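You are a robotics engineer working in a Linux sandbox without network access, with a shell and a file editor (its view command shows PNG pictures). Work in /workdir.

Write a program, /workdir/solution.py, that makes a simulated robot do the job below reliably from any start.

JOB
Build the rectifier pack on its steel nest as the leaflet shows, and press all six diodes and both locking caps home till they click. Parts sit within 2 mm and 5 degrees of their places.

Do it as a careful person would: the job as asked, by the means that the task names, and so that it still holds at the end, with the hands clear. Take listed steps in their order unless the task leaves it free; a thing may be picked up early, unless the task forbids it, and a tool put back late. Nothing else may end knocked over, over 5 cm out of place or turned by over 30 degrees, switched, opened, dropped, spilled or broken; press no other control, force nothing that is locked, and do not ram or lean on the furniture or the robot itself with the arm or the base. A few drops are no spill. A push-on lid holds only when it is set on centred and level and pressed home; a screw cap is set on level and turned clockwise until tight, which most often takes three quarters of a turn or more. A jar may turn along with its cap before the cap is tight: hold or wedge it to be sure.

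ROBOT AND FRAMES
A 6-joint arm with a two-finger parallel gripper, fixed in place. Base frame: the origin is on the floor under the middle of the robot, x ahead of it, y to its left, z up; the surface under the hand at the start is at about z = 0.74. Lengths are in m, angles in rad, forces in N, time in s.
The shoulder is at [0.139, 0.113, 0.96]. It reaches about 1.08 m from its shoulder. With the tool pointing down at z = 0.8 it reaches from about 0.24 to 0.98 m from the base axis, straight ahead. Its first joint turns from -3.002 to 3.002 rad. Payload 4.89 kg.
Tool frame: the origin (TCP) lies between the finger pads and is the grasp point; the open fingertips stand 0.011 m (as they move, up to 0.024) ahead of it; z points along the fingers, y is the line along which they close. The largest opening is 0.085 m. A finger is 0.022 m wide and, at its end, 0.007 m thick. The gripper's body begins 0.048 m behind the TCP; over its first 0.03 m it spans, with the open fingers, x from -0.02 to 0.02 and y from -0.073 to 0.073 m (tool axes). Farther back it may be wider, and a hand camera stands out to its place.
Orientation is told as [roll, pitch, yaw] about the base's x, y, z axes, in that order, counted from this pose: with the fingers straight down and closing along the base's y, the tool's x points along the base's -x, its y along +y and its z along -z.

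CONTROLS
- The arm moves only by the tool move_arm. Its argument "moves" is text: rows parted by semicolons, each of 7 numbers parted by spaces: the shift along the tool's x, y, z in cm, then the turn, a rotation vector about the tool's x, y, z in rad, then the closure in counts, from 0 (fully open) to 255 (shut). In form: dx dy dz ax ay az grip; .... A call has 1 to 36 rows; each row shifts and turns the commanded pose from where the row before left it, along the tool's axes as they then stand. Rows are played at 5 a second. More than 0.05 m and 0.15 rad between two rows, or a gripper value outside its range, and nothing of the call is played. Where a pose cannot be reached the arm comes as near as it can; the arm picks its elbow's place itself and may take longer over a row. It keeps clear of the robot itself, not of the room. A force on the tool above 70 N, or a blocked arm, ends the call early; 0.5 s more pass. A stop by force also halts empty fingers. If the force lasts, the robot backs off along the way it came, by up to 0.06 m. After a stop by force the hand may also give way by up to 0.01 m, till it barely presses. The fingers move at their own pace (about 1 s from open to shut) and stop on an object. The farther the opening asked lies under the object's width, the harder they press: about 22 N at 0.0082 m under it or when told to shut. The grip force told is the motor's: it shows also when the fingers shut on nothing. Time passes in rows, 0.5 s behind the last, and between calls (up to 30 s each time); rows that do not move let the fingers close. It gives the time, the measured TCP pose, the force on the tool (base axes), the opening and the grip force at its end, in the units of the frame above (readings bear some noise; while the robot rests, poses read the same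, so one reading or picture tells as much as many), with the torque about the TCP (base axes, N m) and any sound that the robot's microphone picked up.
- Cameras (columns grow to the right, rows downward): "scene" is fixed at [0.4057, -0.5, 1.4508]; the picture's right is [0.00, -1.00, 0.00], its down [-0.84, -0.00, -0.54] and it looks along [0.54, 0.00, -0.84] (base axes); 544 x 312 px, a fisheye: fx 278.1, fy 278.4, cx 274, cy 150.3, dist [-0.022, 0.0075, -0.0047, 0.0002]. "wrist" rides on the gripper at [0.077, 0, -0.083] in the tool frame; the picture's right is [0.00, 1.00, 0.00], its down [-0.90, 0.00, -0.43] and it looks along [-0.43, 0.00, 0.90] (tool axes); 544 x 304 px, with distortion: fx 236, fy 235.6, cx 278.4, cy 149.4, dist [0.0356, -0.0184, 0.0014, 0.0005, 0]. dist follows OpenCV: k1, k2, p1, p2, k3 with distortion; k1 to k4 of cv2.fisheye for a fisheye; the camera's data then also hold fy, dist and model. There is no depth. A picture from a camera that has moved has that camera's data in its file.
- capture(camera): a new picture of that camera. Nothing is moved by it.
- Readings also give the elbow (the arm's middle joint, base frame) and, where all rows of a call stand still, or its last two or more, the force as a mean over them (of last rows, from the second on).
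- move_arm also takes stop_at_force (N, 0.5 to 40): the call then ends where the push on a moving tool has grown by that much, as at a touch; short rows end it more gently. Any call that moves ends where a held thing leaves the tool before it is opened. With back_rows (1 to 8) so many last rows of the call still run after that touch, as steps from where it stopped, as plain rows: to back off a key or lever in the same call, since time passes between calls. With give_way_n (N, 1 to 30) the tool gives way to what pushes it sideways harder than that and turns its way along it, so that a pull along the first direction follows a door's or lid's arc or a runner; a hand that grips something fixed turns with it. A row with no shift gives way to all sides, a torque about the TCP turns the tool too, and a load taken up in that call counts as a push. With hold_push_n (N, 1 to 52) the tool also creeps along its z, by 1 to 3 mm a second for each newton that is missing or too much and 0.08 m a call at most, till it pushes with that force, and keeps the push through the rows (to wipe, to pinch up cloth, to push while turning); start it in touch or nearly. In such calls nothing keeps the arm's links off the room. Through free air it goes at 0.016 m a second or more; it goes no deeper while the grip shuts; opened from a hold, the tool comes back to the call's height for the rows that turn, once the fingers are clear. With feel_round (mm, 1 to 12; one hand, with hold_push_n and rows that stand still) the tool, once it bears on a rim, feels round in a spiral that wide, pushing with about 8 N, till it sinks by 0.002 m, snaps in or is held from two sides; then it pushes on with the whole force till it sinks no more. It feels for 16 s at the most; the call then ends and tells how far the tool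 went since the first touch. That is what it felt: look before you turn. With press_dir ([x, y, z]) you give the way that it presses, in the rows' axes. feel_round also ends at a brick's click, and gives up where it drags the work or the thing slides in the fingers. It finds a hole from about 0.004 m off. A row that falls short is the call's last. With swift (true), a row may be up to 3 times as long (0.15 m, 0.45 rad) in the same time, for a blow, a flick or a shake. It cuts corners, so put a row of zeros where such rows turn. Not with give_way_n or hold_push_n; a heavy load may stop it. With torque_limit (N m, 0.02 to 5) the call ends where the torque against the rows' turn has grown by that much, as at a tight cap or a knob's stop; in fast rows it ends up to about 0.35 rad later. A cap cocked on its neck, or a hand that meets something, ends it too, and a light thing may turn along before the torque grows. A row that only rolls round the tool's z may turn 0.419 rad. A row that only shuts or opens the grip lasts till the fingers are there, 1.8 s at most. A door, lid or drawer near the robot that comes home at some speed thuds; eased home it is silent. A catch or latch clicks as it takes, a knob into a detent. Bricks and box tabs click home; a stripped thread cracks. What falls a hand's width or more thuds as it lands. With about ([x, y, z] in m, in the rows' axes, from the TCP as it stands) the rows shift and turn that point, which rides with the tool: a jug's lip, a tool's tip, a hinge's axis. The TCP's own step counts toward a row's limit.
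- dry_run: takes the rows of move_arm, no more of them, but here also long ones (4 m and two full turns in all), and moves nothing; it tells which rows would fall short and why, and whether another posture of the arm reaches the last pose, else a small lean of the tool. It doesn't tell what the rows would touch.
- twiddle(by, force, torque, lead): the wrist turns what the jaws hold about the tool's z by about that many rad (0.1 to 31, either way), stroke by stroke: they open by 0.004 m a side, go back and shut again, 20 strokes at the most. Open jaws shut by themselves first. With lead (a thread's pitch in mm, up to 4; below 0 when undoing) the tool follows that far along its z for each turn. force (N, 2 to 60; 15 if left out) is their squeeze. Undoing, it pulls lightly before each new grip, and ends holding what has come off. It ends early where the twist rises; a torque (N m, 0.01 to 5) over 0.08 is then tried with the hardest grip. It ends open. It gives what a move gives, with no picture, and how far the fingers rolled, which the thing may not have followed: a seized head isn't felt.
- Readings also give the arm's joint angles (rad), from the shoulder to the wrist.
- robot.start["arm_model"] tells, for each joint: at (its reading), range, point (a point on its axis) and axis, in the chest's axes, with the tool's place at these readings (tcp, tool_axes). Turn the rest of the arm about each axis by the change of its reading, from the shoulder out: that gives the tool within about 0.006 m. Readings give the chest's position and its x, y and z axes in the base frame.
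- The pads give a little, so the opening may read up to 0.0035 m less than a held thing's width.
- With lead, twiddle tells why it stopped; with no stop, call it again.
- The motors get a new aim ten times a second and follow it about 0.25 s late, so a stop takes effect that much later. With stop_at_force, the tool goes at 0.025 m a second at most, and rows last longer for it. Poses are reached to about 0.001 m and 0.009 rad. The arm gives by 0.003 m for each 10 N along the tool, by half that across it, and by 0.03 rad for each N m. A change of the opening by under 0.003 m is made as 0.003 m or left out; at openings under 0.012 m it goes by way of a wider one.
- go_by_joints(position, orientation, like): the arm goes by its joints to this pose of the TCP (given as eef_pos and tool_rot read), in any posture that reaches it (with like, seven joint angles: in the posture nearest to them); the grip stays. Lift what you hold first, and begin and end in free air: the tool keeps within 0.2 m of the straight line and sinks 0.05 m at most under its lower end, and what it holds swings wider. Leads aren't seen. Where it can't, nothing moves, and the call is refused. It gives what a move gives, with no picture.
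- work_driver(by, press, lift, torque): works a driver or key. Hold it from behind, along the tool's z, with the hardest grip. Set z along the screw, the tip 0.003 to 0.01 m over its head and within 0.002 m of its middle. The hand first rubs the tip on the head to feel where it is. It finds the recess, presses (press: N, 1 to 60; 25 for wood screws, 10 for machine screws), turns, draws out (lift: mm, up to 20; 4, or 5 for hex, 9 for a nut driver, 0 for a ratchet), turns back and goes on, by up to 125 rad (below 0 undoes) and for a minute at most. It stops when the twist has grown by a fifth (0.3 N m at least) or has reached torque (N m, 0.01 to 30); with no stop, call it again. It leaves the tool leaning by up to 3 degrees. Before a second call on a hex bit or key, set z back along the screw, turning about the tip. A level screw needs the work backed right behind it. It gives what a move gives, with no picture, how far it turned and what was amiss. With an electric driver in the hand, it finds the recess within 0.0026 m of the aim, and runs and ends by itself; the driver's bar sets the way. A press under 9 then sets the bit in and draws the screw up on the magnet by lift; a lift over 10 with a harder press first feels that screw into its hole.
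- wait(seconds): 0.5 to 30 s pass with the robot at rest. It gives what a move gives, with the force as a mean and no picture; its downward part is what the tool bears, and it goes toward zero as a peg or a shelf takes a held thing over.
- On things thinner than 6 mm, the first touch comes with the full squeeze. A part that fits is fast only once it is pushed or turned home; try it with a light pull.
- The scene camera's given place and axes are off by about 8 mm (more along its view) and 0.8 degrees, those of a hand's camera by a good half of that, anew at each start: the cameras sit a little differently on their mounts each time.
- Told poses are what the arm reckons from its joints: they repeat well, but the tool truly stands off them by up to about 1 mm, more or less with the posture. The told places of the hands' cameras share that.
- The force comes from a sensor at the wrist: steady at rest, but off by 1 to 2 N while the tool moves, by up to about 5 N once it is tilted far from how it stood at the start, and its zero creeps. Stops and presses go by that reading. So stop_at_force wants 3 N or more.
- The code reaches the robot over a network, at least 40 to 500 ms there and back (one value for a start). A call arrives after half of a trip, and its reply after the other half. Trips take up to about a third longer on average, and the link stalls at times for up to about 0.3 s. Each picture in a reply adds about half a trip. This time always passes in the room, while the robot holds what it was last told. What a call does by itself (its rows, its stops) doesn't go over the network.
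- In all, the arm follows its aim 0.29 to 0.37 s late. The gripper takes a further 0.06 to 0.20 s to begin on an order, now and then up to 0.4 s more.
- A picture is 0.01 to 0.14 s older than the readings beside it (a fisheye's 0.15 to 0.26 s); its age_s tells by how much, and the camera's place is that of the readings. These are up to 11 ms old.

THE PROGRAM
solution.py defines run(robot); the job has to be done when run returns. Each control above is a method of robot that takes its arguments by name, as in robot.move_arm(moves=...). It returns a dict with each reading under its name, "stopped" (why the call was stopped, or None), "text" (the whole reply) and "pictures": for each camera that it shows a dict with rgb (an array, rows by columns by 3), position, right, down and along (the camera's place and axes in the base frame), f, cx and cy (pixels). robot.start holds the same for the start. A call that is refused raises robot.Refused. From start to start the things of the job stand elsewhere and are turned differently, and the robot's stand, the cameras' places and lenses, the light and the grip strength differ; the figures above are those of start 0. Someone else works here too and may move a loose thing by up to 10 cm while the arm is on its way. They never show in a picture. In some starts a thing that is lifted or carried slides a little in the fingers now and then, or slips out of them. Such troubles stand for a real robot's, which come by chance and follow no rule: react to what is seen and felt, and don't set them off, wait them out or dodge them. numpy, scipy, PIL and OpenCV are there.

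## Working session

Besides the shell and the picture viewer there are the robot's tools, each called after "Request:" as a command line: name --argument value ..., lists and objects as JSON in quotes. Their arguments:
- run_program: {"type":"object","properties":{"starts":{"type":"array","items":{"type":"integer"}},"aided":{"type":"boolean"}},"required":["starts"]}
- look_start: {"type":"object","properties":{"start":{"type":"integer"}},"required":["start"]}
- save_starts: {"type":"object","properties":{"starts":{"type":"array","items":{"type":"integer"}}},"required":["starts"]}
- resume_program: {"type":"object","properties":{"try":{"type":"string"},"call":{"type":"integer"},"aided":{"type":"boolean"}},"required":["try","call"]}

Start 0 reads:
clock: 0.0
eef_pos: [0.5498, -0.1787, 1.0504]
tool_rot: [-0.002, 0.005, 0.002]
wrist_force: [0.0, 0.0, 0.0]
moment: [0.0, 0.0, 0.0]
finger_gap: 0.0851
finger_force: 0.1
joint angles: [-0.609, 0.056, 0.0, 1.751, 1.803, 1.574, -0.611]
elbow: [0.083, -0.008, 1.3839]
chest position: [-0.0001, 0.0001, 0.9599]
chest axes: [[1.0, 0.0004, 0.0], [-0.0004, 1.0, 0.0], [0.0, 0.0, 1.0]]
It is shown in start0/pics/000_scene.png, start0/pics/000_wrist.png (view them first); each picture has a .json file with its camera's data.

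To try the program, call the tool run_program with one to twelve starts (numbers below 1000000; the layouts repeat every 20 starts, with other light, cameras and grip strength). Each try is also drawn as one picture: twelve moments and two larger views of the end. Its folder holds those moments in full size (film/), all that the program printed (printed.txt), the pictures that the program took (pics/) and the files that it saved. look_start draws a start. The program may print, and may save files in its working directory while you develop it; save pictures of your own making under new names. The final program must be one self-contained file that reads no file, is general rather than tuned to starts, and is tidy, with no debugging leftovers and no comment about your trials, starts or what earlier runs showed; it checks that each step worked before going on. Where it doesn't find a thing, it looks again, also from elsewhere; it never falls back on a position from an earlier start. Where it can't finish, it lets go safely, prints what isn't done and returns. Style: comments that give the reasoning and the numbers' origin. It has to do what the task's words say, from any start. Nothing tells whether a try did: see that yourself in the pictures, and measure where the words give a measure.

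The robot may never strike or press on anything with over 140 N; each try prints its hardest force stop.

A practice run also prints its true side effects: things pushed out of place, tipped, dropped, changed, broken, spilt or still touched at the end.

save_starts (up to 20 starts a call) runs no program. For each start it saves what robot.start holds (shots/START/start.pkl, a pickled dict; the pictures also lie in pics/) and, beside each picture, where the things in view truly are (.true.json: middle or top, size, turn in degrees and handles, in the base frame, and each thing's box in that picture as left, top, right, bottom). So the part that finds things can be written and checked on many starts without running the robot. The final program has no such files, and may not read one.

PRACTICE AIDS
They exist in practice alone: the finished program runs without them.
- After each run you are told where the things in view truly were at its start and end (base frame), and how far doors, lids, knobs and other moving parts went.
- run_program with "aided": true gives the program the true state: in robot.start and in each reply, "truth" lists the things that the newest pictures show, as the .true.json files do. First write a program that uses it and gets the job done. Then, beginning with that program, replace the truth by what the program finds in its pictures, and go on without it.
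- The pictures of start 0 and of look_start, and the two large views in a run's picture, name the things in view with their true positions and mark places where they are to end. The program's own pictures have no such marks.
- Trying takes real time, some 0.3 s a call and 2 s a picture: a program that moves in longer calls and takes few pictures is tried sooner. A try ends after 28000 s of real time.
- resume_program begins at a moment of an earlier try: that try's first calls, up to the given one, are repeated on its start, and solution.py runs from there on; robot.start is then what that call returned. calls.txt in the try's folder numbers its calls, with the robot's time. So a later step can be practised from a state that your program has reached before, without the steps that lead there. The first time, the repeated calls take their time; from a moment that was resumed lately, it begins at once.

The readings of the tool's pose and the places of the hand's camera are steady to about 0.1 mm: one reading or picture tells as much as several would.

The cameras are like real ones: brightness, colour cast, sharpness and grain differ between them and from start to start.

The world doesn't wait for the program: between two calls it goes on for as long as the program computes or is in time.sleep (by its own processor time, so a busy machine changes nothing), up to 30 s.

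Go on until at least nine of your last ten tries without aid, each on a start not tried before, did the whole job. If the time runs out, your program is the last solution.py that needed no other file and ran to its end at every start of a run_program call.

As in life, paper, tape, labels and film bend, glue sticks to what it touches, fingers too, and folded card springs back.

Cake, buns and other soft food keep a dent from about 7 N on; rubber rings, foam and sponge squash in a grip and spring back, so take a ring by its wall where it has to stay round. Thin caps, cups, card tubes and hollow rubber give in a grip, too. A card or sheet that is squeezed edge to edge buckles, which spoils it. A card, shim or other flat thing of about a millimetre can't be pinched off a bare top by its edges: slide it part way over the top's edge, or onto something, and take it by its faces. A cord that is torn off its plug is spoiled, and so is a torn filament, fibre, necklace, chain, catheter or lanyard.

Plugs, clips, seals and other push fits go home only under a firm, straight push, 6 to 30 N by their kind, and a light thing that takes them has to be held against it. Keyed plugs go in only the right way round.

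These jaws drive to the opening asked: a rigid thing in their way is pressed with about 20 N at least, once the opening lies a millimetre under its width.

```bash
cd /workdir; ls -laR . | head -50; cat start0/pics/*.json; nproc; python3 -V
```

```text
.:
total 16
drwxr-xr-x  4 agent agent 4096 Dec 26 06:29 .
drwxr-xr-x 22 root  root  4096 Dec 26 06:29 ..
drwxr-xr-x  2 agent agent 4096 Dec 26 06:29 pics
drwxr-xr-x  3 agent agent 4096 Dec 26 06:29 start0

./pics:
total 8
drwxr-xr-x 2 agent agent 4096 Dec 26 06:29 .
drwxr-xr-x 4 agent agent 4096 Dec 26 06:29 ..

./start0:
total 12
drwxr-xr-x 3 agent agent 4096 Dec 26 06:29 .
drwxr-xr-x 4 agent agent 4096 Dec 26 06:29 ..
drwxr-xr-x 2 agent agent 4096 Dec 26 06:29 pics

./start0/pics:
total 500
drwxr-xr-x 2 agent agent   4096 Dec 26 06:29 .
drwxr-xr-x 3 agent agent   4096 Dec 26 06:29 ..
-rw-r--r-- 1 agent agent    267 Jan  1  1970 000_scene.json
-rw-r--r-- 1 agent agent 254115 Jan  1  1970 000_scene.png
-rw-r--r-- 1 agent agent    275 Jan  1  1970 000_wrist.json
-rw-r--r-- 1 agent agent 235837 Jan  1  1970 000_wrist.png
{"position": [0.4057, -0.5, 1.4508], "right": [0.0003, -1.0, 0.0], "down": [-0.8391, -0.0003, -0.544], "along": [0.544, 0.0002, -0.8391], "f": 278.1, "cx": 274.0, "cy": 150.3, "fy": 278.4, "dist": [-0.022, 0.0075, -0.0047, 0.0002], "model": "fisheye", "age_s": 0.218}{"position": [0.4744, -0.1802, 1.1345], "right": [-0.0024, 1.0, -0.003], "down": [0.9048, 0.0034, 0.4259], "along": [0.4259, -0.0017, -0.9048], "f": 236.0, "cx": 278.4, "cy": 149.4, "fy": 235.6, "dist": [0.0356, -0.0184, 0.0014, 0.0005, 0], "model": "radial", "age_s": 0.025}2
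Python 3.13.15
```

View /workdir/start0/pics/000_scene.png

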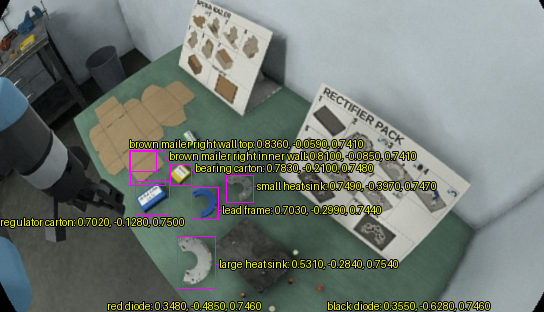

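View /workdir/start0/pics/000_wrist.png

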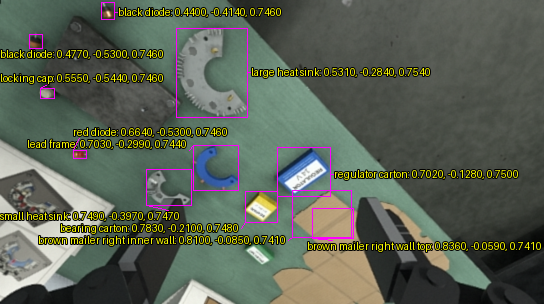

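Request:
save_starts --starts '[0,1,2,3,4,5,6,7,8,9,10,11,12,13,14,15,16,17,18,19]'

```text
shots/0: start.pkl, pics/000_scene.true.json, pics/000_wrist.true.json
shots/1: start.pkl, pics/000_scene.true.json, pics/000_wrist.true.json
shots/2: start.pkl, pics/000_scene.true.json, pics/000_wrist.true.json
shots/3: start.pkl, pics/000_scene.true.json, pics/000_wrist.true.json
shots/4: start.pkl, pics/000_scene.true.json, pics/000_wrist.true.json
shots/5: start.pkl, pics/000_scene.true.json, pics/000_wrist.true.json
shots/6: start.pkl, pics/000_scene.true.json, pics/000_wrist.true.json
shots/7: start.pkl, pics/000_scene.true.json, pics/000_wrist.true.json
shots/8: start.pkl, pics/000_scene.true.json, pics/000_wrist.true.json
shots/9: start.pkl, pics/000_scene.true.json, pics/000_wrist.true.json
shots/10: start.pkl, pics/000_scene.true.json, pics/000_wrist.true.json
shots/11: start.pkl, pics/000_scene.true.json, pics/000_wrist.true.json
shots/12: start.pkl, pics/000_scene.true.json, pics/000_wrist.true.json
shots/13: start.pkl, pics/000_scene.true.json, pics/000_wrist.true.json
shots/14: start.pkl, pics/000_scene.true.json, pics/000_wrist.true.json
shots/15: start.pkl, pics/000_scene.true.json, pics/000_wrist.true.json
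shots/16: start.pkl, pics/000_scene.true.json, pics/000_wrist.true.json
shots/17: start.pkl, pics/000_scene.true.json, pics/000_wrist.true.json
shots/18: start.pkl, pics/000_scene.true.json, pics/000_wrist.true.json
shots/19: start.pkl, pics/000_scene.true.json, pics/000_wrist.true.json
```

Request:
look_start --start 1

```text
clock: 0.0
eef_pos: [0.3261, -0.2102, 1.0074]
tool_rot: [0.0, 0.0, 0.0]
wrist_force: [0.0, 0.0, 0.0]
moment: [0.0, 0.0, 0.0]
finger_gap: 0.0851
finger_force: 0.0
joint angles: [-1.073, -0.403, 0.0, 2.236, 1.833, 1.571, -1.073]
elbow: [-0.0128, 0.1501, 1.3511]
chest position: [0.0, 0.0002, 0.9598]
chest axes: [[1.0, 0.0, 0.0], [0.0, 1.0, 0.0], [0.0, 0.0, 1.0]]
pictures: runs/002_start1/pics/000_scene.png, runs/002_start1/pics/000_wrist.png
```

```bash
cd /workdir; ls -R shots/0 runs; cat shots/0/pics/000_scene.true.json; echo; cat shots/0/pics/000_wrist.true.json; python3 -c "
import pickle
d=pickle.load(open('shots/0/start.pkl','rb'))
for k,v in d.items():
    if k=='pictures':
        for c,p in v.items(): print(c,{a:(b if a!='rgb' else b.shape) for a,b in p.items()})
    else: print(k,v)
"; pip list 2>/dev/null
```

```text
runs:
002_start1

runs/002_start1:
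pics

runs/002_start1/pics:
000_scene.json
000_scene.png
000_wrist.json
000_wrist.png

shots/0:
pics
start.pkl

shots/0/pics:
000_scene.json
000_scene.png
000_scene.true.json
000_wrist.json
000_wrist.png
000_wrist.true.json
{"time_s": 0.0, "things": [{"name": "large heat sink", "centre": [0.531, -0.284, 0.754], "size": [0.13, 0.089, 0.028], "yaw": -166.0, "tilt": 0, "foot_top_z": [0.74, 0.768], "box": [177, 236, 215, 288]}, {"name": "lead frame", "centre": [0.703, -0.299, 0.744], "size": [0.089, 0.064, 0.008], "yaw": -153.0, "tilt": 0, "foot_top_z": [0.74, 0.748], "box": [191, 187, 218, 219]}, {"name": "small heat sink", "centre": [0.749, -0.397, 0.747], "size": [0.086, 0.058, 0.014], "yaw": -146.0, "tilt": 0, "foot_top_z": [0.74, 0.754], "box": [226, 175, 253, 202]}, {"name": "black diode", "centre": [0.477, -0.53, 0.746], "size": [0.013, 0.013, 0.019], "yaw": 153.0, "tilt": 90, "foot_top_z": [0.74, 0.753]}, {"name": "black diode", "centre": [0.44, -0.414, 0.746], "size": [0.013, 0.013, 0.019], "yaw": -168.0, "tilt": 90, "foot_top_z": [0.74, 0.753]}, {"name": "black diode", "centre": [0.355, -0.628, 0.746], "size": [0.013, 0.013, 0.019], "yaw": 86.0, "tilt": 90, "foot_top_z": [0.74, 0.753], "box": [327, 324, 336, 330]}, {"name": "red diode", "centre": [0.664, -0.53, 0.746], "size": [0.013, 0.013, 0.019], "yaw": 90.0, "tilt": 90, "foot_top_z": [0.74, 0.753]}, {"name": "red diode", "centre": [0.348, -0.485, 0.746], "size": [0.013, 0.013, 0.019], "yaw": -35.0, "tilt": 90, "foot_top_z": [0.74, 0.753], "box": [268, 329, 275, 336]}, {"name": "locking cap", "centre": [0.555, -0.544, 0.746], "size": [0.014, 0.014, 0.012], "yaw": 0.0, "tilt": 0, "foot_top_z": [0.74, 0.752]}, {"name": "regulator carton", "centre": [0.702, -0.128, 0.75], "size": [0.085, 0.052, 0.02], "yaw": -49.0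, "tilt": 0, "foot_top_z": [0.74, 0.76], "box": [135, 181, 169, 215]}, {"name": "bearing carton", "centre": [0.783, -0.21, 0.748], "size": [0.046, 0.046, 0.017], "yaw": -130.0, "tilt": 0, "foot_top_z": [0.74, 0.757], "box": [170, 164, 191, 185]}, {"name": "brown mailer right inner wall", "centre": [0.81, -0.085, 0.741], "handles": [[0.791, -0.104, 0.741]], "moves": "turns", "axis": [-0.71, 0.71, 0.0], "pivot": [0.834, -0.061, 0.741], "now": 0.0, "shut_open": [90.0, 0.0], "box": [130, 151, 165, 185]}, {"name": "brown mailer right wall top", "centre": [0.836, -0.059, 0.741], "moves": "turns", "axis": [-0.71, 0.71, 0.0], "pivot": [0.838, -0.056, 0.741], "now": 0.0, "shut_open": [90.0, 0.0], "box": [129, 150, 156, 171]}]}
{"time_s": 0.0, "things": [{"name": "large heat sink", "centre": [0.531, -0.284, 0.754], "size": [0.13, 0.089, 0.028], "yaw": -166.0, "tilt": 0, "foot_top_z": [0.74, 0.768], "box": [176, 28, 247, 117]}, {"name": "lead frame", "centre": [0.703, -0.299, 0.744], "size": [0.089, 0.064, 0.008], "yaw": -153.0, "tilt": 0, "foot_top_z": [0.74, 0.748], "box": [193, 145, 238, 190]}, {"name": "small heat sink", "centre": [0.749, -0.397, 0.747], "size": [0.086, 0.058, 0.014], "yaw": -146.0, "tilt": 0, "foot_top_z": [0.74, 0.754], "box": [146, 169, 191, 205]}, {"name": "black diode", "centre": [0.477, -0.53, 0.746], "size": [0.013, 0.013, 0.019], "yaw": 153.0, "tilt": 90, "foot_top_z": [0.74, 0.753], "box": [29, 34, 42, 48]}, {"name": "black diode", "centre": [0.44, -0.414, 0.746], "size": [0.013, 0.013, 0.019], "yaw": -168.0, "tilt": 90, "foot_top_z": [0.74, 0.753], "box": [101, 2, 114, 19]}, {"name": "black diode", "centre": [0.355, -0.628, 0.746], "size": [0.013, 0.013, 0.019], "yaw": 86.0, "tilt": 90, "foot_top_z": [0.74, 0.753]}, {"name": "red diode", "centre": [0.664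, -0.53, 0.746], "size": [0.013, 0.013, 0.019], "yaw": 90.0, "tilt": 90, "foot_top_z": [0.74, 0.753], "box": [73, 150, 86, 158]}, {"name": "red diode", "centre": [0.348, -0.485, 0.746], "size": [0.013, 0.013, 0.019], "yaw": -35.0, "tilt": 90, "foot_top_z": [0.74, 0.753]}, {"name": "locking cap", "centre": [0.555, -0.544, 0.746], "size": [0.014, 0.014, 0.012], "yaw": 0.0, "tilt": 0, "foot_top_z": [0.74, 0.752], "box": [40, 88, 54, 98]}, {"name": "regulator carton", "centre": [0.702, -0.128, 0.75], "size": [0.085, 0.052, 0.02], "yaw": -49.0, "tilt": 0, "foot_top_z": [0.74, 0.76], "box": [277, 147, 330, 196]}, {"name": "bearing carton", "centre": [0.783, -0.21, 0.748], "size": [0.046, 0.046, 0.017], "yaw": -130.0, "tilt": 0, "foot_top_z": [0.74, 0.757], "box": [245, 191, 277, 222]}, {"name": "brown mailer right inner wall", "centre": [0.81, -0.085, 0.741], "handles": [[0.791, -0.104, 0.741]], "moves": "turns", "axis": [-0.71, 0.71, 0.0], "pivot": [0.834, -0.061, 0.741], "now": 0.0, "shut_open": [90.0, 0.0], "box": [292, 190, 351, 237]}, {"name": "brown mailer right wall top", "centre": [0.836, -0.059, 0.741], "moves": "turns", "axis": [-0.71, 0.71, 0.0], "pivot": [0.838, -0.056, 0.741], "now": 0.0, "shut_open": [90.0, 0.0], "box": [312, 208, 353, 238]}]}stopped None
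text clock: 0.0
eef_pos: [0.5498, -0.1787, 1.0504]
tool_rot: [-0.002, 0.005, 0.002]
wrist_force: [0.0, 0.0, 0.0]
moment: [0.0, 0.0, 0.0]
finger_gap: 0.0851
finger_force: 0.1
joint angles: [-0.609, 0.056, 0.0, 1.751, 1.803, 1.574, -0.611]
elbow: [0.083, -0.008, 1.3839]
chest position: [-0.0001, 0.0001, 0.9599]
chest axes: [[1.0, 0.0004, 0.0], [-0.0004, 1.0, 0.0], [0.0, 0.0, 1.0]]
clock 0.0
eef_pos [0.5498, -0.1787, 1.0504]
tool_rot [-0.002, 0.005, 0.002]
wrist_force [0.0, 0.0, 0.0]
moment [0.0, 0.0, 0.0]
finger_gap 0.0851
finger_force 0.1
joint angles [-0.609, 0.056, 0.0, 1.751, 1.803, 1.574, -0.611]
elbow [0.083, -0.008, 1.3839]
chest position [-0.0001, 0.0001, 0.9599]
chest axes [[1.0, 0.0004, 0.0], [-0.0004, 1.0, 0.0], [0.0, 0.0, 1.0]]
scene {'position': array([ 0.4057, -0.5   ,  1.4508]), 'right': array([ 3.e-04, -1.e+00,  0.e+00]), 'down': array([-8.391e-01, -3.000e-04, -5.440e-01]), 'along': array([ 5.440e-01,  2.000e-04, -8.391e-01]), 'f': 278.1, 'cx': 274.0, 'cy': 150.3, 'fy': 278.4, 'dist': array([-0.022 ,  0.0075, -0.0047,  0.0002]), 'model': 'fisheye', 'age_s': 0.218, 'rgb': (312, 544, 3)}
wrist {'position': array([ 0.4744, -0.1802,  1.1345]), 'right': array([-0.0024,  1.    , -0.003 ]), 'down': array([0.9048, 0.0034, 0.4259]), 'along': array([ 0.4259, -0.0017, -0.9048]), 'f': 236.0, 'cx': 278.4, 'cy': 149.4, 'fy': 235.6, 'dist': array([ 0.0356, -0.0184,  0.0014,  0.0005,  0.    ]), 'model': 'radial', 'age_s': 0.025, 'rgb': (304, 544, 3)}
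arm_model {'at': [-0.6086, 0.05585, 0.0, 1.75091, 1.80345, 1.57446, -0.61069], 'range': [[-2.96706, 2.96706], [-1.65806, 1.95477], [0.0, 0.0], [0.03491, 2.86234], [-1.15192, 4.76475], [-2.96706, 2.96706], [-3.05433, 3.05433]], 'point': [[0.06, 0.0, 0.0], [0.1389, 0.1132, 0.0], [0.1389, 0.1132, 0.0], [0.0835, -0.0078, 0.4243], [0.3962, -0.2257, 0.3327], [0.4688, -0.1215, 0.3327], [0.5504, -0.1788, 0.2324]], 'axis': [[0.0, 0.0, 1.0], [0.5717, 0.8204, 0.0], [0.0, 0.0, 0.0], [0.5717, 0.8204, 0.0], [-0.5717, -0.8204, 0.0], [-0.8204, 0.5717, 0.0034], [-0.0049, -0.0011, -1.0]], 'slides': [False, False, False, False, False, False, False], 'tcp': [0.5497, -0.179, 0.0903], 'tool_axes': [[-1.0, -0.0022, 0.0049], [-0.0022, 1.0, -0.0011], [-0.0049, -0.0011, -1.0]]}
```

View /workdir/runs/002_start1/pics/000_scene.png

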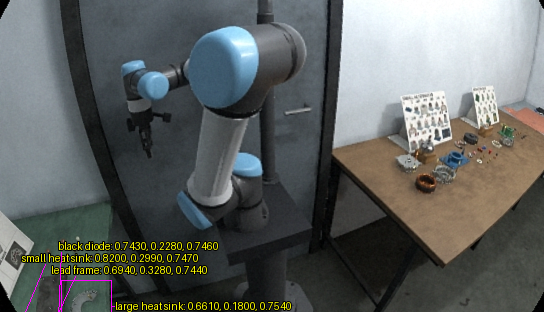

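View /workdir/runs/002_start1/pics/000_wrist.png

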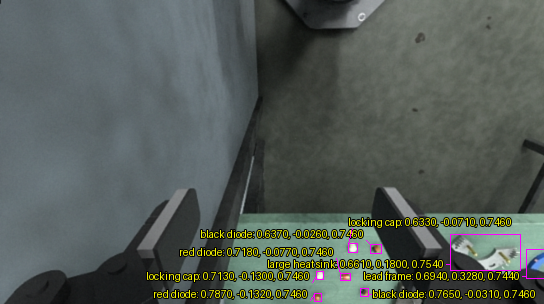

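View /workdir/v/sheet0.png

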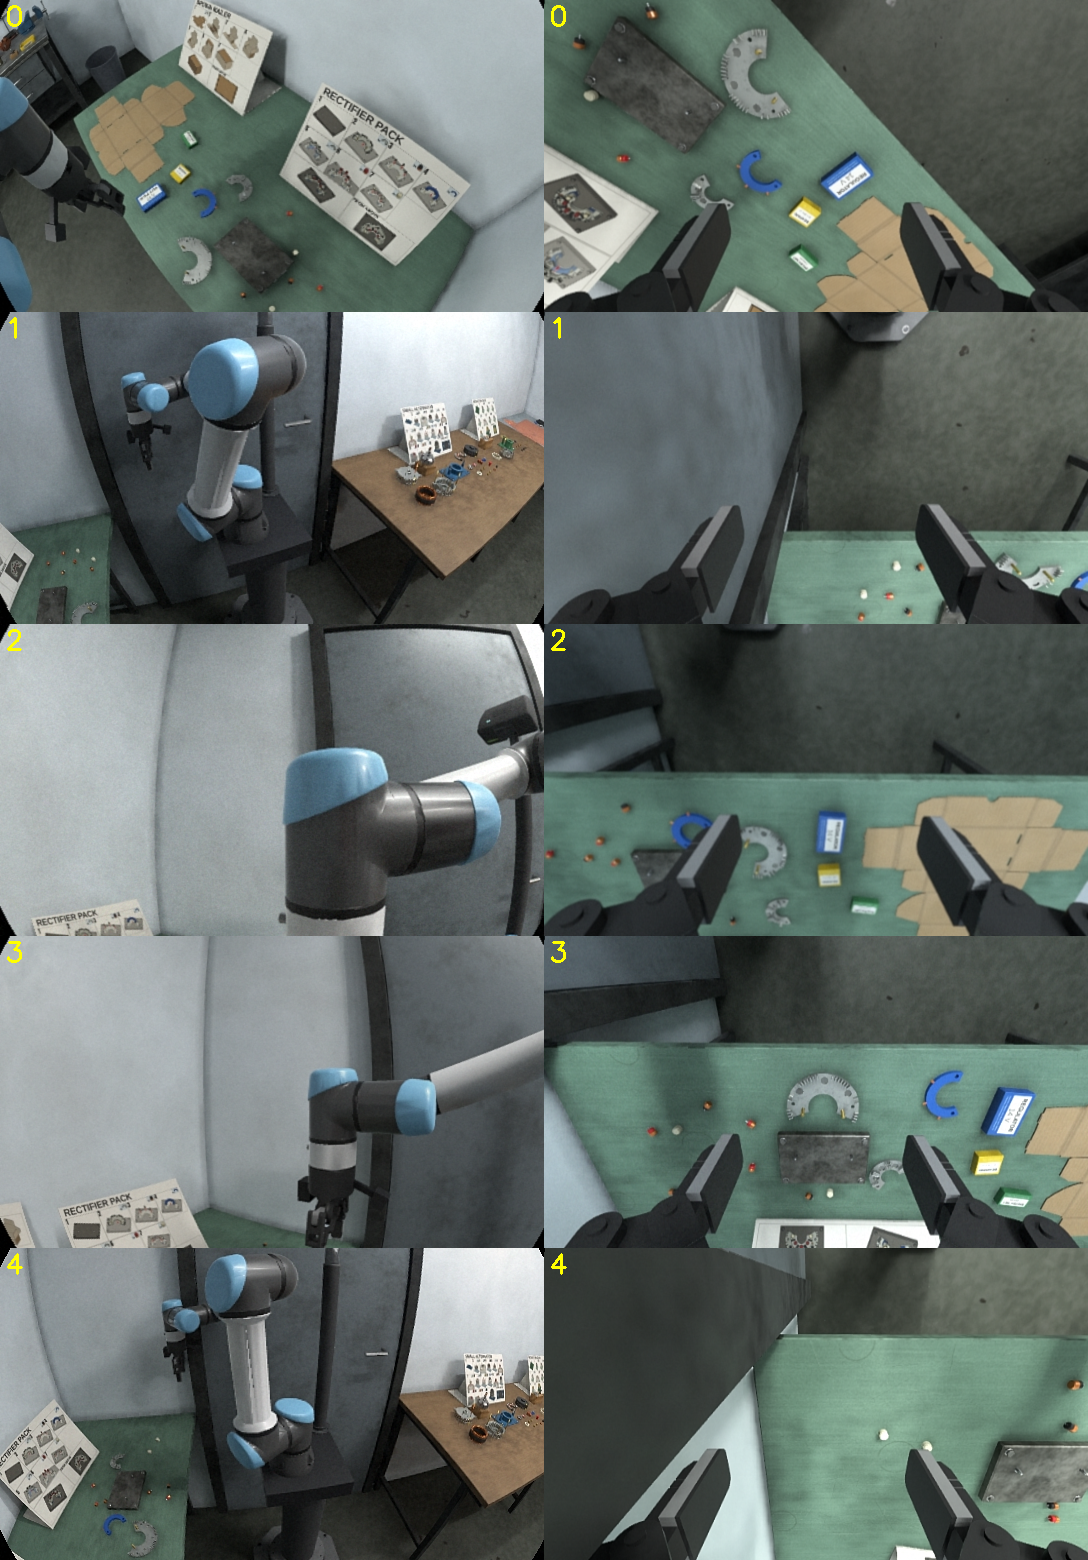

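View /workdir/v/sheet1.png

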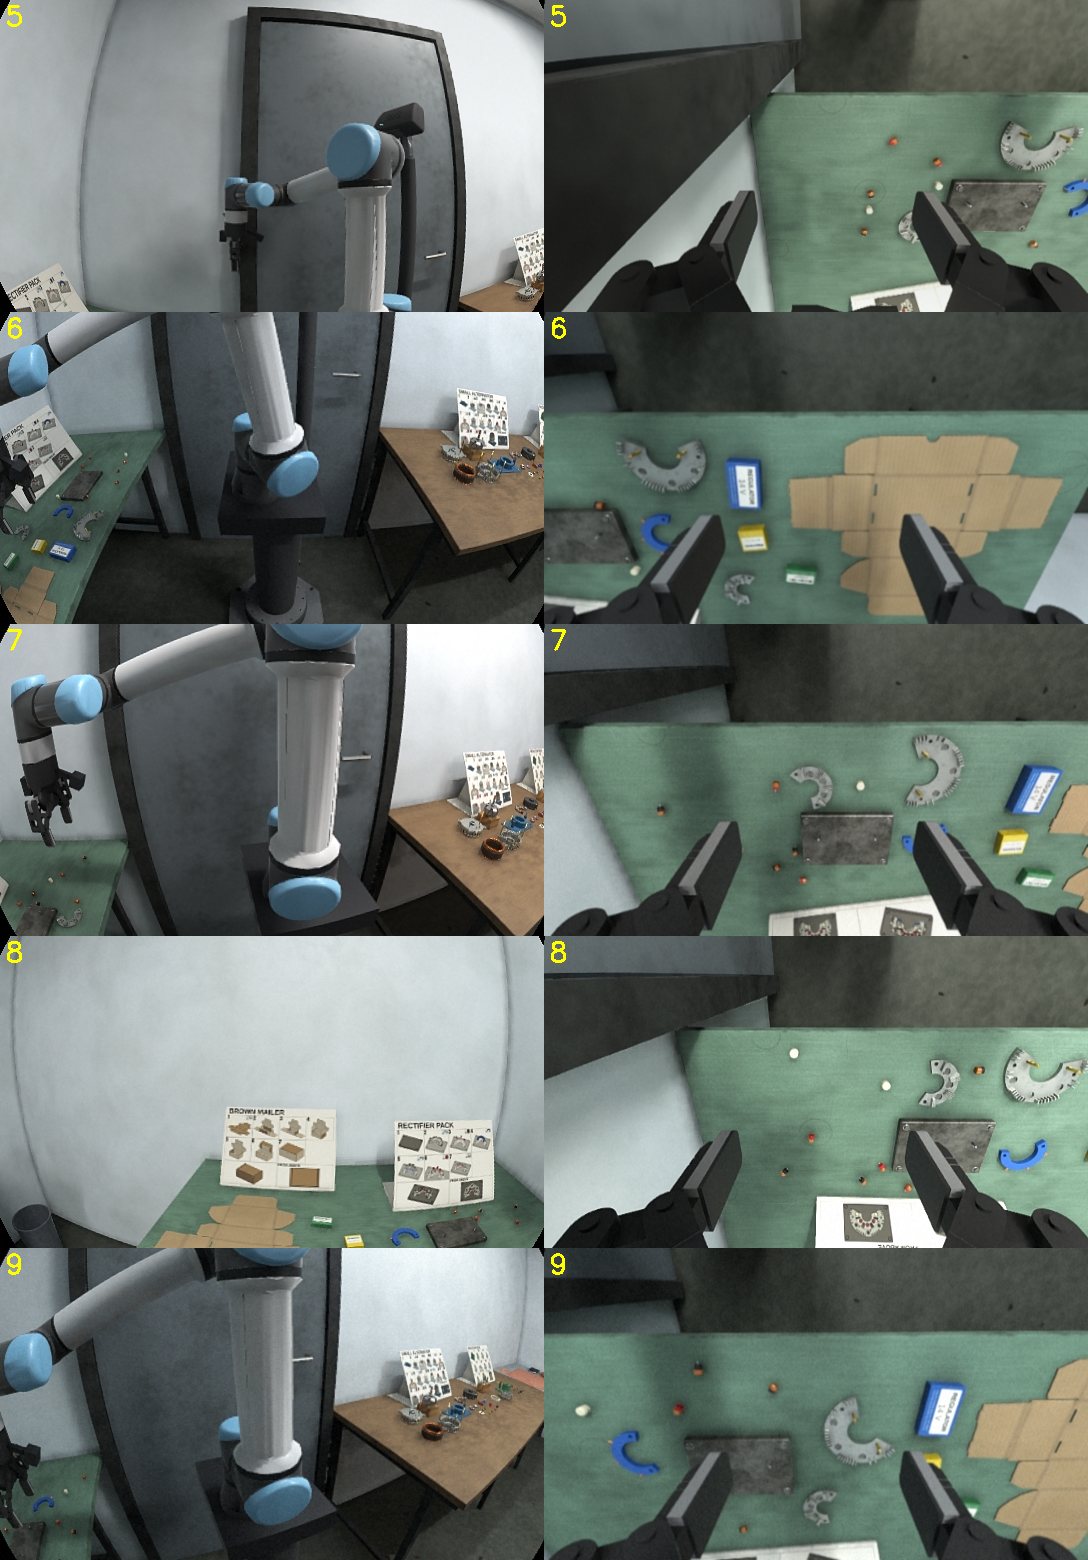

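View /workdir/v/sheet2.png

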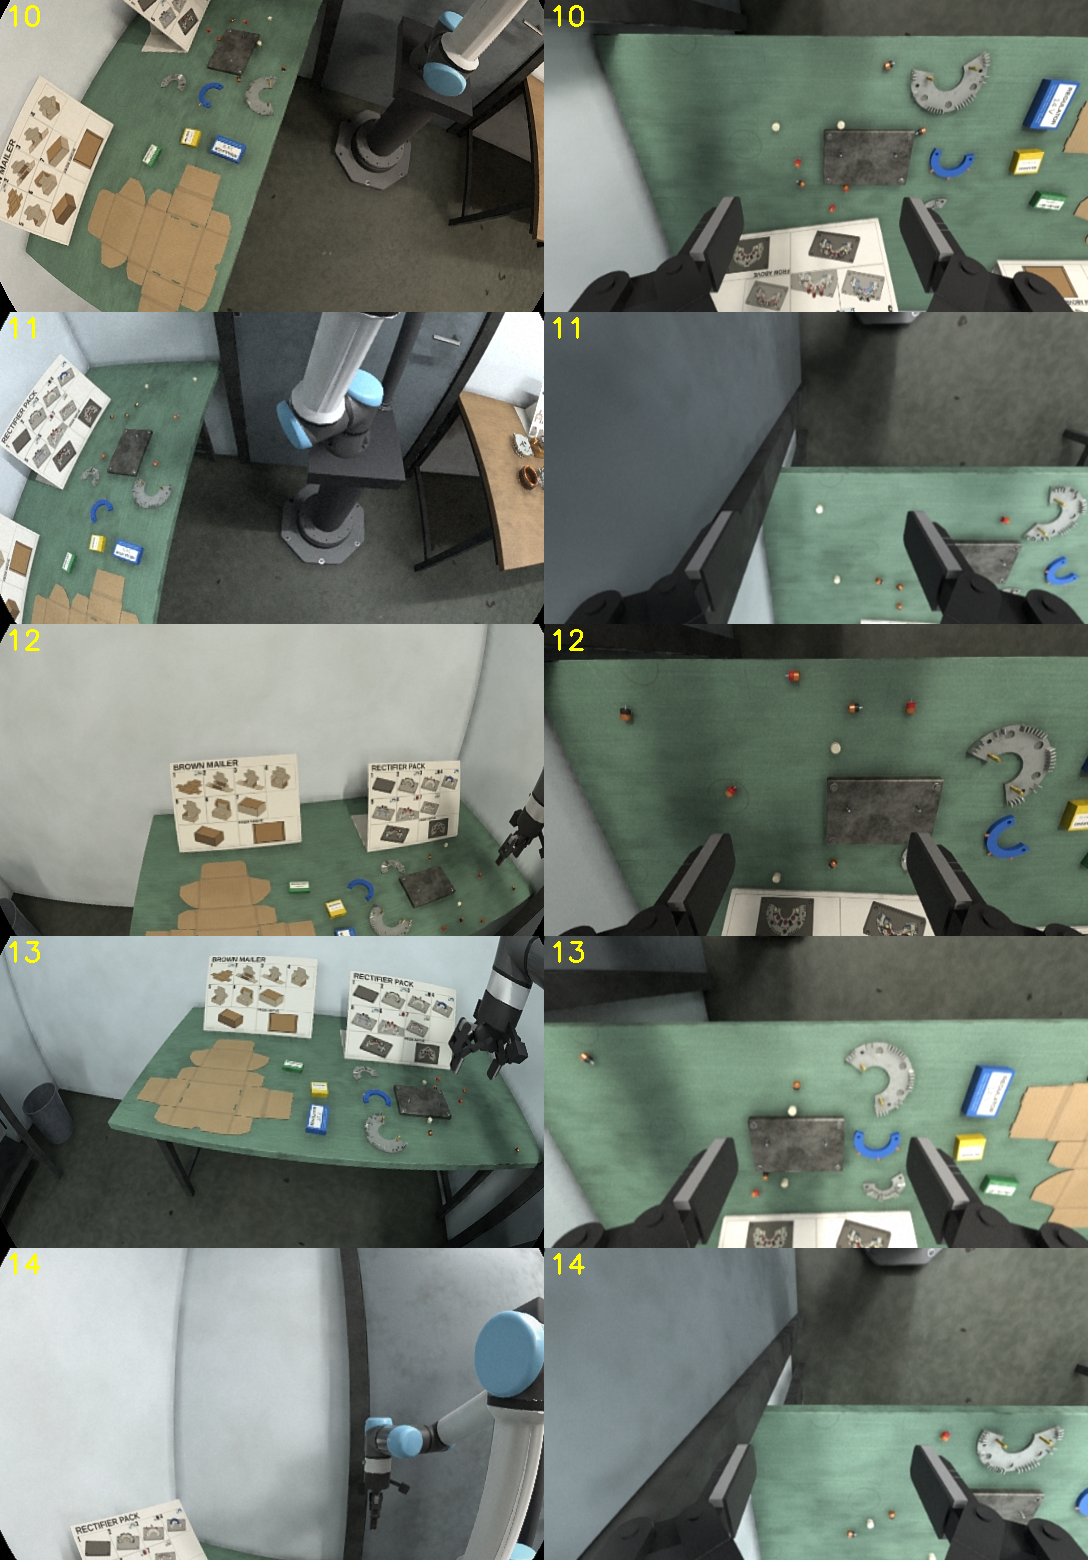

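View /workdir/v/sheet3.png

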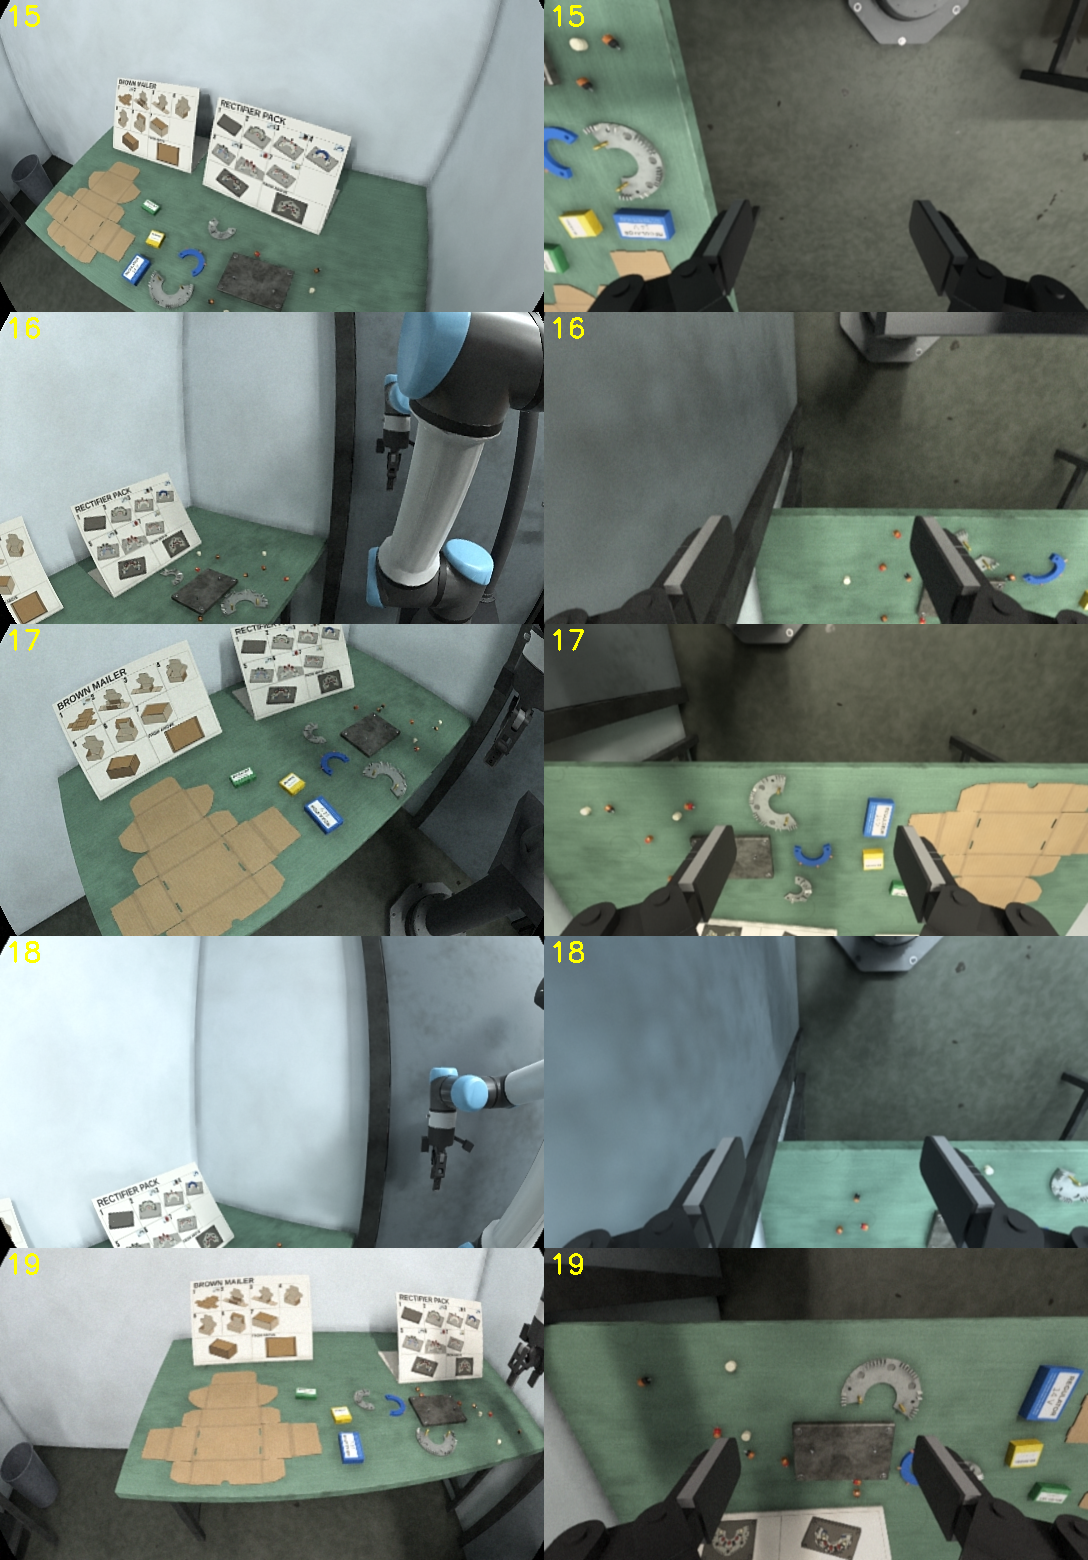

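```bash
cd /workdir; python3 - <<'E'
import json
for s in range(20):
    seen={}
    for c in ('scene','wrist'):
        for t in json.load(open(f'shots/{s}/pics/000_{c}.true.json'))['things']:
            if 'centre' in t and not 'mailer' in t['name']: seen[(t['name'],tuple(t['centre']))]=t
    print(s,'; '.join(f"{k[0].replace(' heat sink','').replace(' diode','')} {k[1][0]:.2f},{k[1][1]:.2f} y{t.get('yaw')} t{t.get('tilt')}" for k,t in seen.items() if 'carton' not in k[0]))
E
```

```text
0 large 0.53,-0.28 y-166.0 t0; lead frame 0.70,-0.30 y-153.0 t0; small 0.75,-0.40 y-146.0 t0; black 0.48,-0.53 y153.0 t90; black 0.44,-0.41 y-168.0 t90; black 0.35,-0.63 y86.0 t90; red 0.66,-0.53 y90.0 t90; red 0.35,-0.48 y-35.0 t90; locking cap 0.56,-0.54 y0.0 t0
1 large 0.66,0.18 y-105.0 t0; lead frame 0.69,0.33 y-164.0 t0; small 0.82,0.30 y-132.0 t0; black 0.74,0.23 y-84.0 t90; black 0.64,-0.03 y-55.0 t90; black 0.77,-0.03 y-136.0 t90; red 0.79,-0.13 y-13.0 t90; red 0.72,-0.08 y-85.0 t90; locking cap 0.63,-0.07 y-94.0 t0; locking cap 0.71,-0.13 y79.0 t0
2 large 0.69,0.17 y11.0 t0; lead frame 0.63,0.02 y135.0 t0; small 0.88,0.18 y-178.0 t0; black 0.71,-0.21 y-55.0 t90; black 0.90,0.07 y-175.0 t90; black 0.58,-0.09 y-171.0 t90; red 0.70,-0.28 y148.0 t90; red 0.72,-0.16 y-50.0 t90; red 0.67,-0.17 y-29.0 t90; locking cap 0.92,-0.06 y6.0 t0
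3 large 0.66,0.08 y87.0 t0; lead frame 0.66,0.29 y-172.0 t0; small 0.83,0.21 y133.0 t0; black 0.91,0.05 y51.0 t90; black 0.68,-0.13 y-39.0 t90; black 0.89,-0.24 y82.0 t90; red 0.72,-0.06 y-126.0 t90; red 0.73,-0.24 y-158.0 t90; red 0.82,-0.07 y164.0 t90; locking cap 0.73,-0.20 y-59.0 t0; locking cap 0.89,0.10 y43.0 t0
4 large 0.55,0.23 y92.0 t0; lead frame 0.67,0.17 y-130.0 t0; small 0.73,-0.12 y-89.0 t0; black 0.72,0.08 y-91.0 t90; black 0.56,0.04 y-117.0 t90; black 0.49,0.02 y92.0 t90; red 0.76,0.10 y-97.0 t90; locking cap 0.60,-0.17 y-97.0 t0; locking cap 0.57,-0.25 y-37.0 t0
5 large 0.57,0.07 y-93.0 t0; lead frame 0.67,0.21 y30.0 t0; small 0.75,-0.12 y179.0 t0; black 0.67,-0.21 y15.0 t90; black 0.80,0.16 y45.0 t90; black 0.77,-0.22 y-5.0 t90; red 0.85,-0.02 y-159.0 t90; red 0.60,-0.09 y41.0 t90; red 0.56,-0.19 y-60.0 t90; locking cap 0.71,-0.22 y-155.0 t0; locking cap 0.65,-0.08 y178.0 t0
6 large 0.60,0.13 y-90.0 t0; lead frame 0.75,0.07 y179.0 t0; small 0.89,0.20 y166.0 t0; black 0.68,-0.01 y-102.0 t90; locking cap 0.83,0.00 y7.0 t0
7 large 0.65,0.23 y2.0 t0; lead frame 0.81,0.25 y-68.0 t0; small 0.68,0.02 y31.0 t0; black 0.73,-0.27 y175.0 t90; black 0.87,-0.07 y-62.0 t90; black 0.82,-0.02 y179.0 t90; red 0.91,-0.01 y-93.0 t90; red 0.68,-0.05 y-10.0 t90; locking cap 0.68,0.10 y-21.0 t0; locking cap 0.83,-0.14 y-42.0 t0
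8 large 0.66,0.17 y-98.0 t0; lead frame 0.83,0.20 y-71.0 t0; small 0.67,0.01 y-5.0 t0; black 0.89,-0.12 y-139.0 t90; black 0.86,-0.28 y142.0 t90; black 0.64,0.07 y90.0 t90; red 0.78,-0.23 y173.0 t90; red 0.91,-0.02 y-29.0 t90; red 0.85,-0.08 y-148.0 t90; locking cap 0.67,-0.09 y-162.0 t0; locking cap 0.61,-0.25 y-87.0 t0
9 large 0.69,0.17 y-143.0 t0; lead frame 0.72,-0.21 y-170.0 t0; small 0.85,0.11 y170.0 t0; black 0.91,-0.04 y-65.0 t90; black 0.57,-0.06 y171.0 t90; black 0.60,0.05 y-31.0 t90; red 0.63,-0.10 y142.0 t90; red 0.86,-0.09 y-10.0 t90; locking cap 0.64,-0.25 y161.0 t0
10 large 0.56,0.27 y-77.0 t0; lead frame 0.71,0.31 y-99.0 t0; small 0.84,0.29 y-178.0 t0; black 0.52,0.16 y112.0 t90; black 0.76,-0.01 y-120.0 t90; black 0.64,0.23 y-64.0 t90; red 0.82,0.06 y151.0 t90; red 0.71,-0.01 y159.0 t90; red 0.77,0.09 y17.0 t90; locking cap 0.63,-0.05 y-165.0 t0; locking cap 0.63,0.07 y-41.0 t0
11 large 0.62,0.22 y-5.0 t0; lead frame 0.79,0.29 y-136.0 t0; small 0.87,0.19 y167.0 t0; black 0.81,-0.12 y60.0 t90; black 0.83,-0.08 y-29.0 t90; black 0.90,-0.07 y7.0 t90; red 0.63,0.11 y-110.0 t90; locking cap 0.60,-0.27 y49.0 t0; locking cap 0.81,-0.23 y-88.0 t0
12 large 0.66,0.27 y44.0 t0; lead frame 0.81,0.30 y-143.0 t0; small 0.86,0.17 y-106.0 t0; black 0.58,0.03 y93.0 t90; black 0.86,0.00 y-38.0 t90; black 0.59,-0.28 y163.0 t90; red 0.58,0.10 y-177.0 t90; red 0.71,-0.16 y134.0 t90; red 0.55,-0.05 y-93.0 t90; locking cap 0.89,-0.10 y19.0 t0; locking cap 0.64,0.00 y34.0 t0; rectifier leaflet 1.03,0.01 y-93.0 t0
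13 large 0.51,0.28 y30.0 t0; lead frame 0.65,0.28 y-93.0 t0; small 0.76,0.31 y-70.0 t0; black 0.48,-0.20 y37.0 t90; black 0.53,0.13 y-5.0 t90; black 0.72,0.06 y167.0 t90; red 0.77,0.04 y90.0 t90; locking cap 0.57,0.12 y-179.0 t0; locking cap 0.74,0.10 y-127.0 t0
14 large 0.55,0.03 y-86.0 t0; lead frame 0.68,0.24 y-109.0 t0; small 0.79,0.09 y65.0 t0; black 0.76,-0.24 y78.0 t90; black 0.64,-0.08 y55.0 t90; black 0.71,-0.16 y12.0 t90; red 0.78,0.18 y-159.0 t90; red 0.52,-0.09 y159.0 t90; red 0.82,0.01 y-130.0 t90; locking cap 0.73,-0.20 y27.0 t0; locking cap 0.84,-0.05 y47.0 t0
15 large 0.39,-0.62 y5.0 t0; lead frame 0.36,-0.74 y150.0 t0; small 0.34,-0.86 y-9.0 t0; black 0.27,-0.65 y33.0 t90; black 0.22,-0.59 y42.0 t90; red 0.08,-0.63 y-73.0 t90; locking cap 0.22,-0.64 y78.0 t0
16 large 0.58,0.01 y-133.0 t0; lead frame 0.61,0.21 y-31.0 t0; small 0.83,0.03 y169.0 t0; black 0.63,0.13 y-61.0 t90; black 0.78,-0.14 y-48.0 t90; black 0.63,-0.10 y-144.0 t90; red 0.61,-0.16 y-41.0 t90; red 0.52,-0.14 y36.0 t90; red 0.79,-0.04 y175.0 t90; locking cap 0.65,-0.23 y-137.0 t0
17 large 0.56,0.13 y-170.0 t0; lead frame 0.70,0.22 y-86.0 t0; small 0.81,0.18 y-25.0 t0; black 0.57,-0.21 y37.0 t90; red 0.65,-0.15 y-44.0 t90; red 0.56,-0.04 y80.0 t90; locking cap 0.59,-0.07 y95.0 t0; locking cap 0.57,-0.26 y178.0 t0
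18 large 0.61,0.28 y-86.0 t0; lead frame 0.76,0.22 y-113.0 t0; small 0.87,0.36 y-175.0 t0; black 0.84,0.07 y128.0 t90; black 0.64,-0.18 y169.0 t90; red 0.75,-0.22 y-24.0 t90; red 0.61,0.08 y-83.0 t90; red 0.73,-0.16 y-112.0 t90; locking cap 0.57,0.07 y102.0 t0
19 large 0.62,0.20 y77.0 t0; lead frame 0.78,0.27 y170.0 t0; small 0.82,0.37 y-8.0 t0; black 0.85,0.16 y4.0 t90; black 0.61,-0.18 y108.0 t90; black 0.75,-0.04 y-130.0 t90; red 0.82,0.16 y-105.0 t90; red 0.77,0.02 y10.0 t90; red 0.70,-0.09 y164.0 t90; locking cap 0.71,-0.04 y-90.0 t0; locking cap 0.59,-0.05 y-174.0 t0
```

```bash
cd /workdir; python3 - <<'E'
import json
for c in ('scene','wrist'):
  for t in json.load(open(f'shots/12/pics/000_{c}.true.json'))['things']:
    if 'leaflet' in t['name'] or 'nest' in t['name']: print(t)
E
cat > lib0.py <<'E'
import numpy as np, cv2, pickle
from scipy.spatial.transform import Rotation as Rot
R0=np.diag([-1.,1,-1])
def rpy2R(r): return Rot.from_euler('xyz',r).as_matrix()@R0
def R2rpy(R): return Rot.from_matrix(R@R0.T).as_euler('xyz')
CAMP=np.array([0.077,0,-0.083])
class Arm:
    def __init__(s,robot):
        s.r=robot; s.last=robot.start; s.grip=0; s.n=0
    @property
    def p(s): return np.array(s.last['eef_pos'])
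    @property
    def R(s): return rpy2R(s.last['tool_rot'])
    def go(s,p,R,grip=None,step=0.04,astep=0.12,hold=1,**kw):
        if grip is not None: s.grip=grip
        p=np.array(p,float)
        p0,Ra=s.p,s.R
        rv=Rot.from_matrix(Ra.T@R).as_rotvec()
        n=int(max(1,np.ceil(np.linalg.norm(p-p0)/step),np.ceil(np.linalg.norm(rv)/astep)))
        rows=[]
        for i in range(n):
            Ri=Ra@Rot.from_rotvec(rv*i/n).as_matrix()
            d=Ri.T@(p-p0)/n*100
            rows.append(' '.join('%.4f'%v for v in [*d,*(rv/n)])+' %d'%s.grip)
        rows+=['0 0 0 0 0 0 %d'%s.grip]*hold
        for i in range(0,len(rows),36):
            s.last=s.r.move_arm(moves=';'.join(rows[i:i+36]),**kw)
        print('go',np.round(p,4),'->',s.last['eef_pos'],s.last['tool_rot'],s.last['stopped'],list(s.last.get('pictures',{})))
        return s.last
    def shot(s,name):
        r=s.r.capture(camera='wrist')
        pickle.dump(r,open(name+'.pkl','wb'))
        return r
def look(cam,target,xhint):
    """tool pose that puts the camera at cam looking at target"""
    a=np.array(target,float)-cam; a/=np.linalg.norm(a)
    x=np.array(xhint,float); y=np.cross(a,x); y/=np.linalg.norm(y); x=np.cross(y,a)
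    Rc=np.c_[x,y,a]
    R=Rc@Rot.from_rotvec([0,np.radians(25.4),0]).as_matrix()
    return np.array(cam)-R@CAMP,R
E
cat lib0.py > solution.py; cat >> solution.py <<'E'
def run(robot):
    a=Arm(robot)
    print(robot.start.get('truth'))
    r=a.go([0.7,0,1.05],R0)
    print(r['text'])
    c=np.array([1.0,0.01,0.86]); n=np.array([-0.9,0.05,0.42])
    p,R=look(c+n*0.3,c,[-0.4,0,-0.9]); a.go(p,R); r=a.shot('l0'); print(r['text'])
    up=np.array([0.42,0,0.9])
    k=1
    for v in (0.06,-0.03):
      for u in (-0.08,0.08):
        t=c+up*v+np.array([0,u,0])
        p,R=look(t+n*0.17+up*0.02,t,[-0.4,0,-0.9]); a.go(p,R); a.shot('l%d'%k); k+=1
E
```

```text
{'name': 'rectifier leaflet', 'centre': [1.028, 0.012, 0.873], 'size': [0.42, 0.193, 0.265], 'yaw': -93.0, 'tilt': 0, 'foot_top_z': [0.74, 1.005], 'box': [350, 135, 460, 229]}
{'name': 'rectifier leaflet', 'centre': [1.028, 0.012, 0.873], 'size': [0.42, 0.193, 0.265], 'yaw': -93.0, 'tilt': 0, 'foot_top_z': [0.74, 1.005], 'box': [176, 258, 392, 309]}
```

```bash
cd /workdir; cat lib0.py > solution.py; cat >> solution.py <<'E'
def run(robot):
    a=Arm(robot)
    print(robot.start.get('truth'))
    r=a.go([0.7,0,1.05],R0)
    print(r['text'])
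    c=np.array([0.99,0.012,0.873]); n=np.array([-0.92,0.05,0.38])
    p,R=look(c+n*0.3,c+[0,0,0.02],[-0.4,0,-0.9]); a.go(p,R); r=a.shot('l0'); print(r['text'])
    up=np.array([0.38,0,0.92])
    k=1
    for v,us in ((0.09,(-0.11,0,0.11)),(0.0,(0.11,0,-0.11)),(-0.06,(-0.1,0.1))):
      for u in us:
        t=c+up*v+np.array([0,u,0])
        p,R=look(t+n*0.165,t,[-0.4,0,-0.9]); a.go(p,R); a.shot('l%d'%k); k+=1
E
```

```text
(no output)
```

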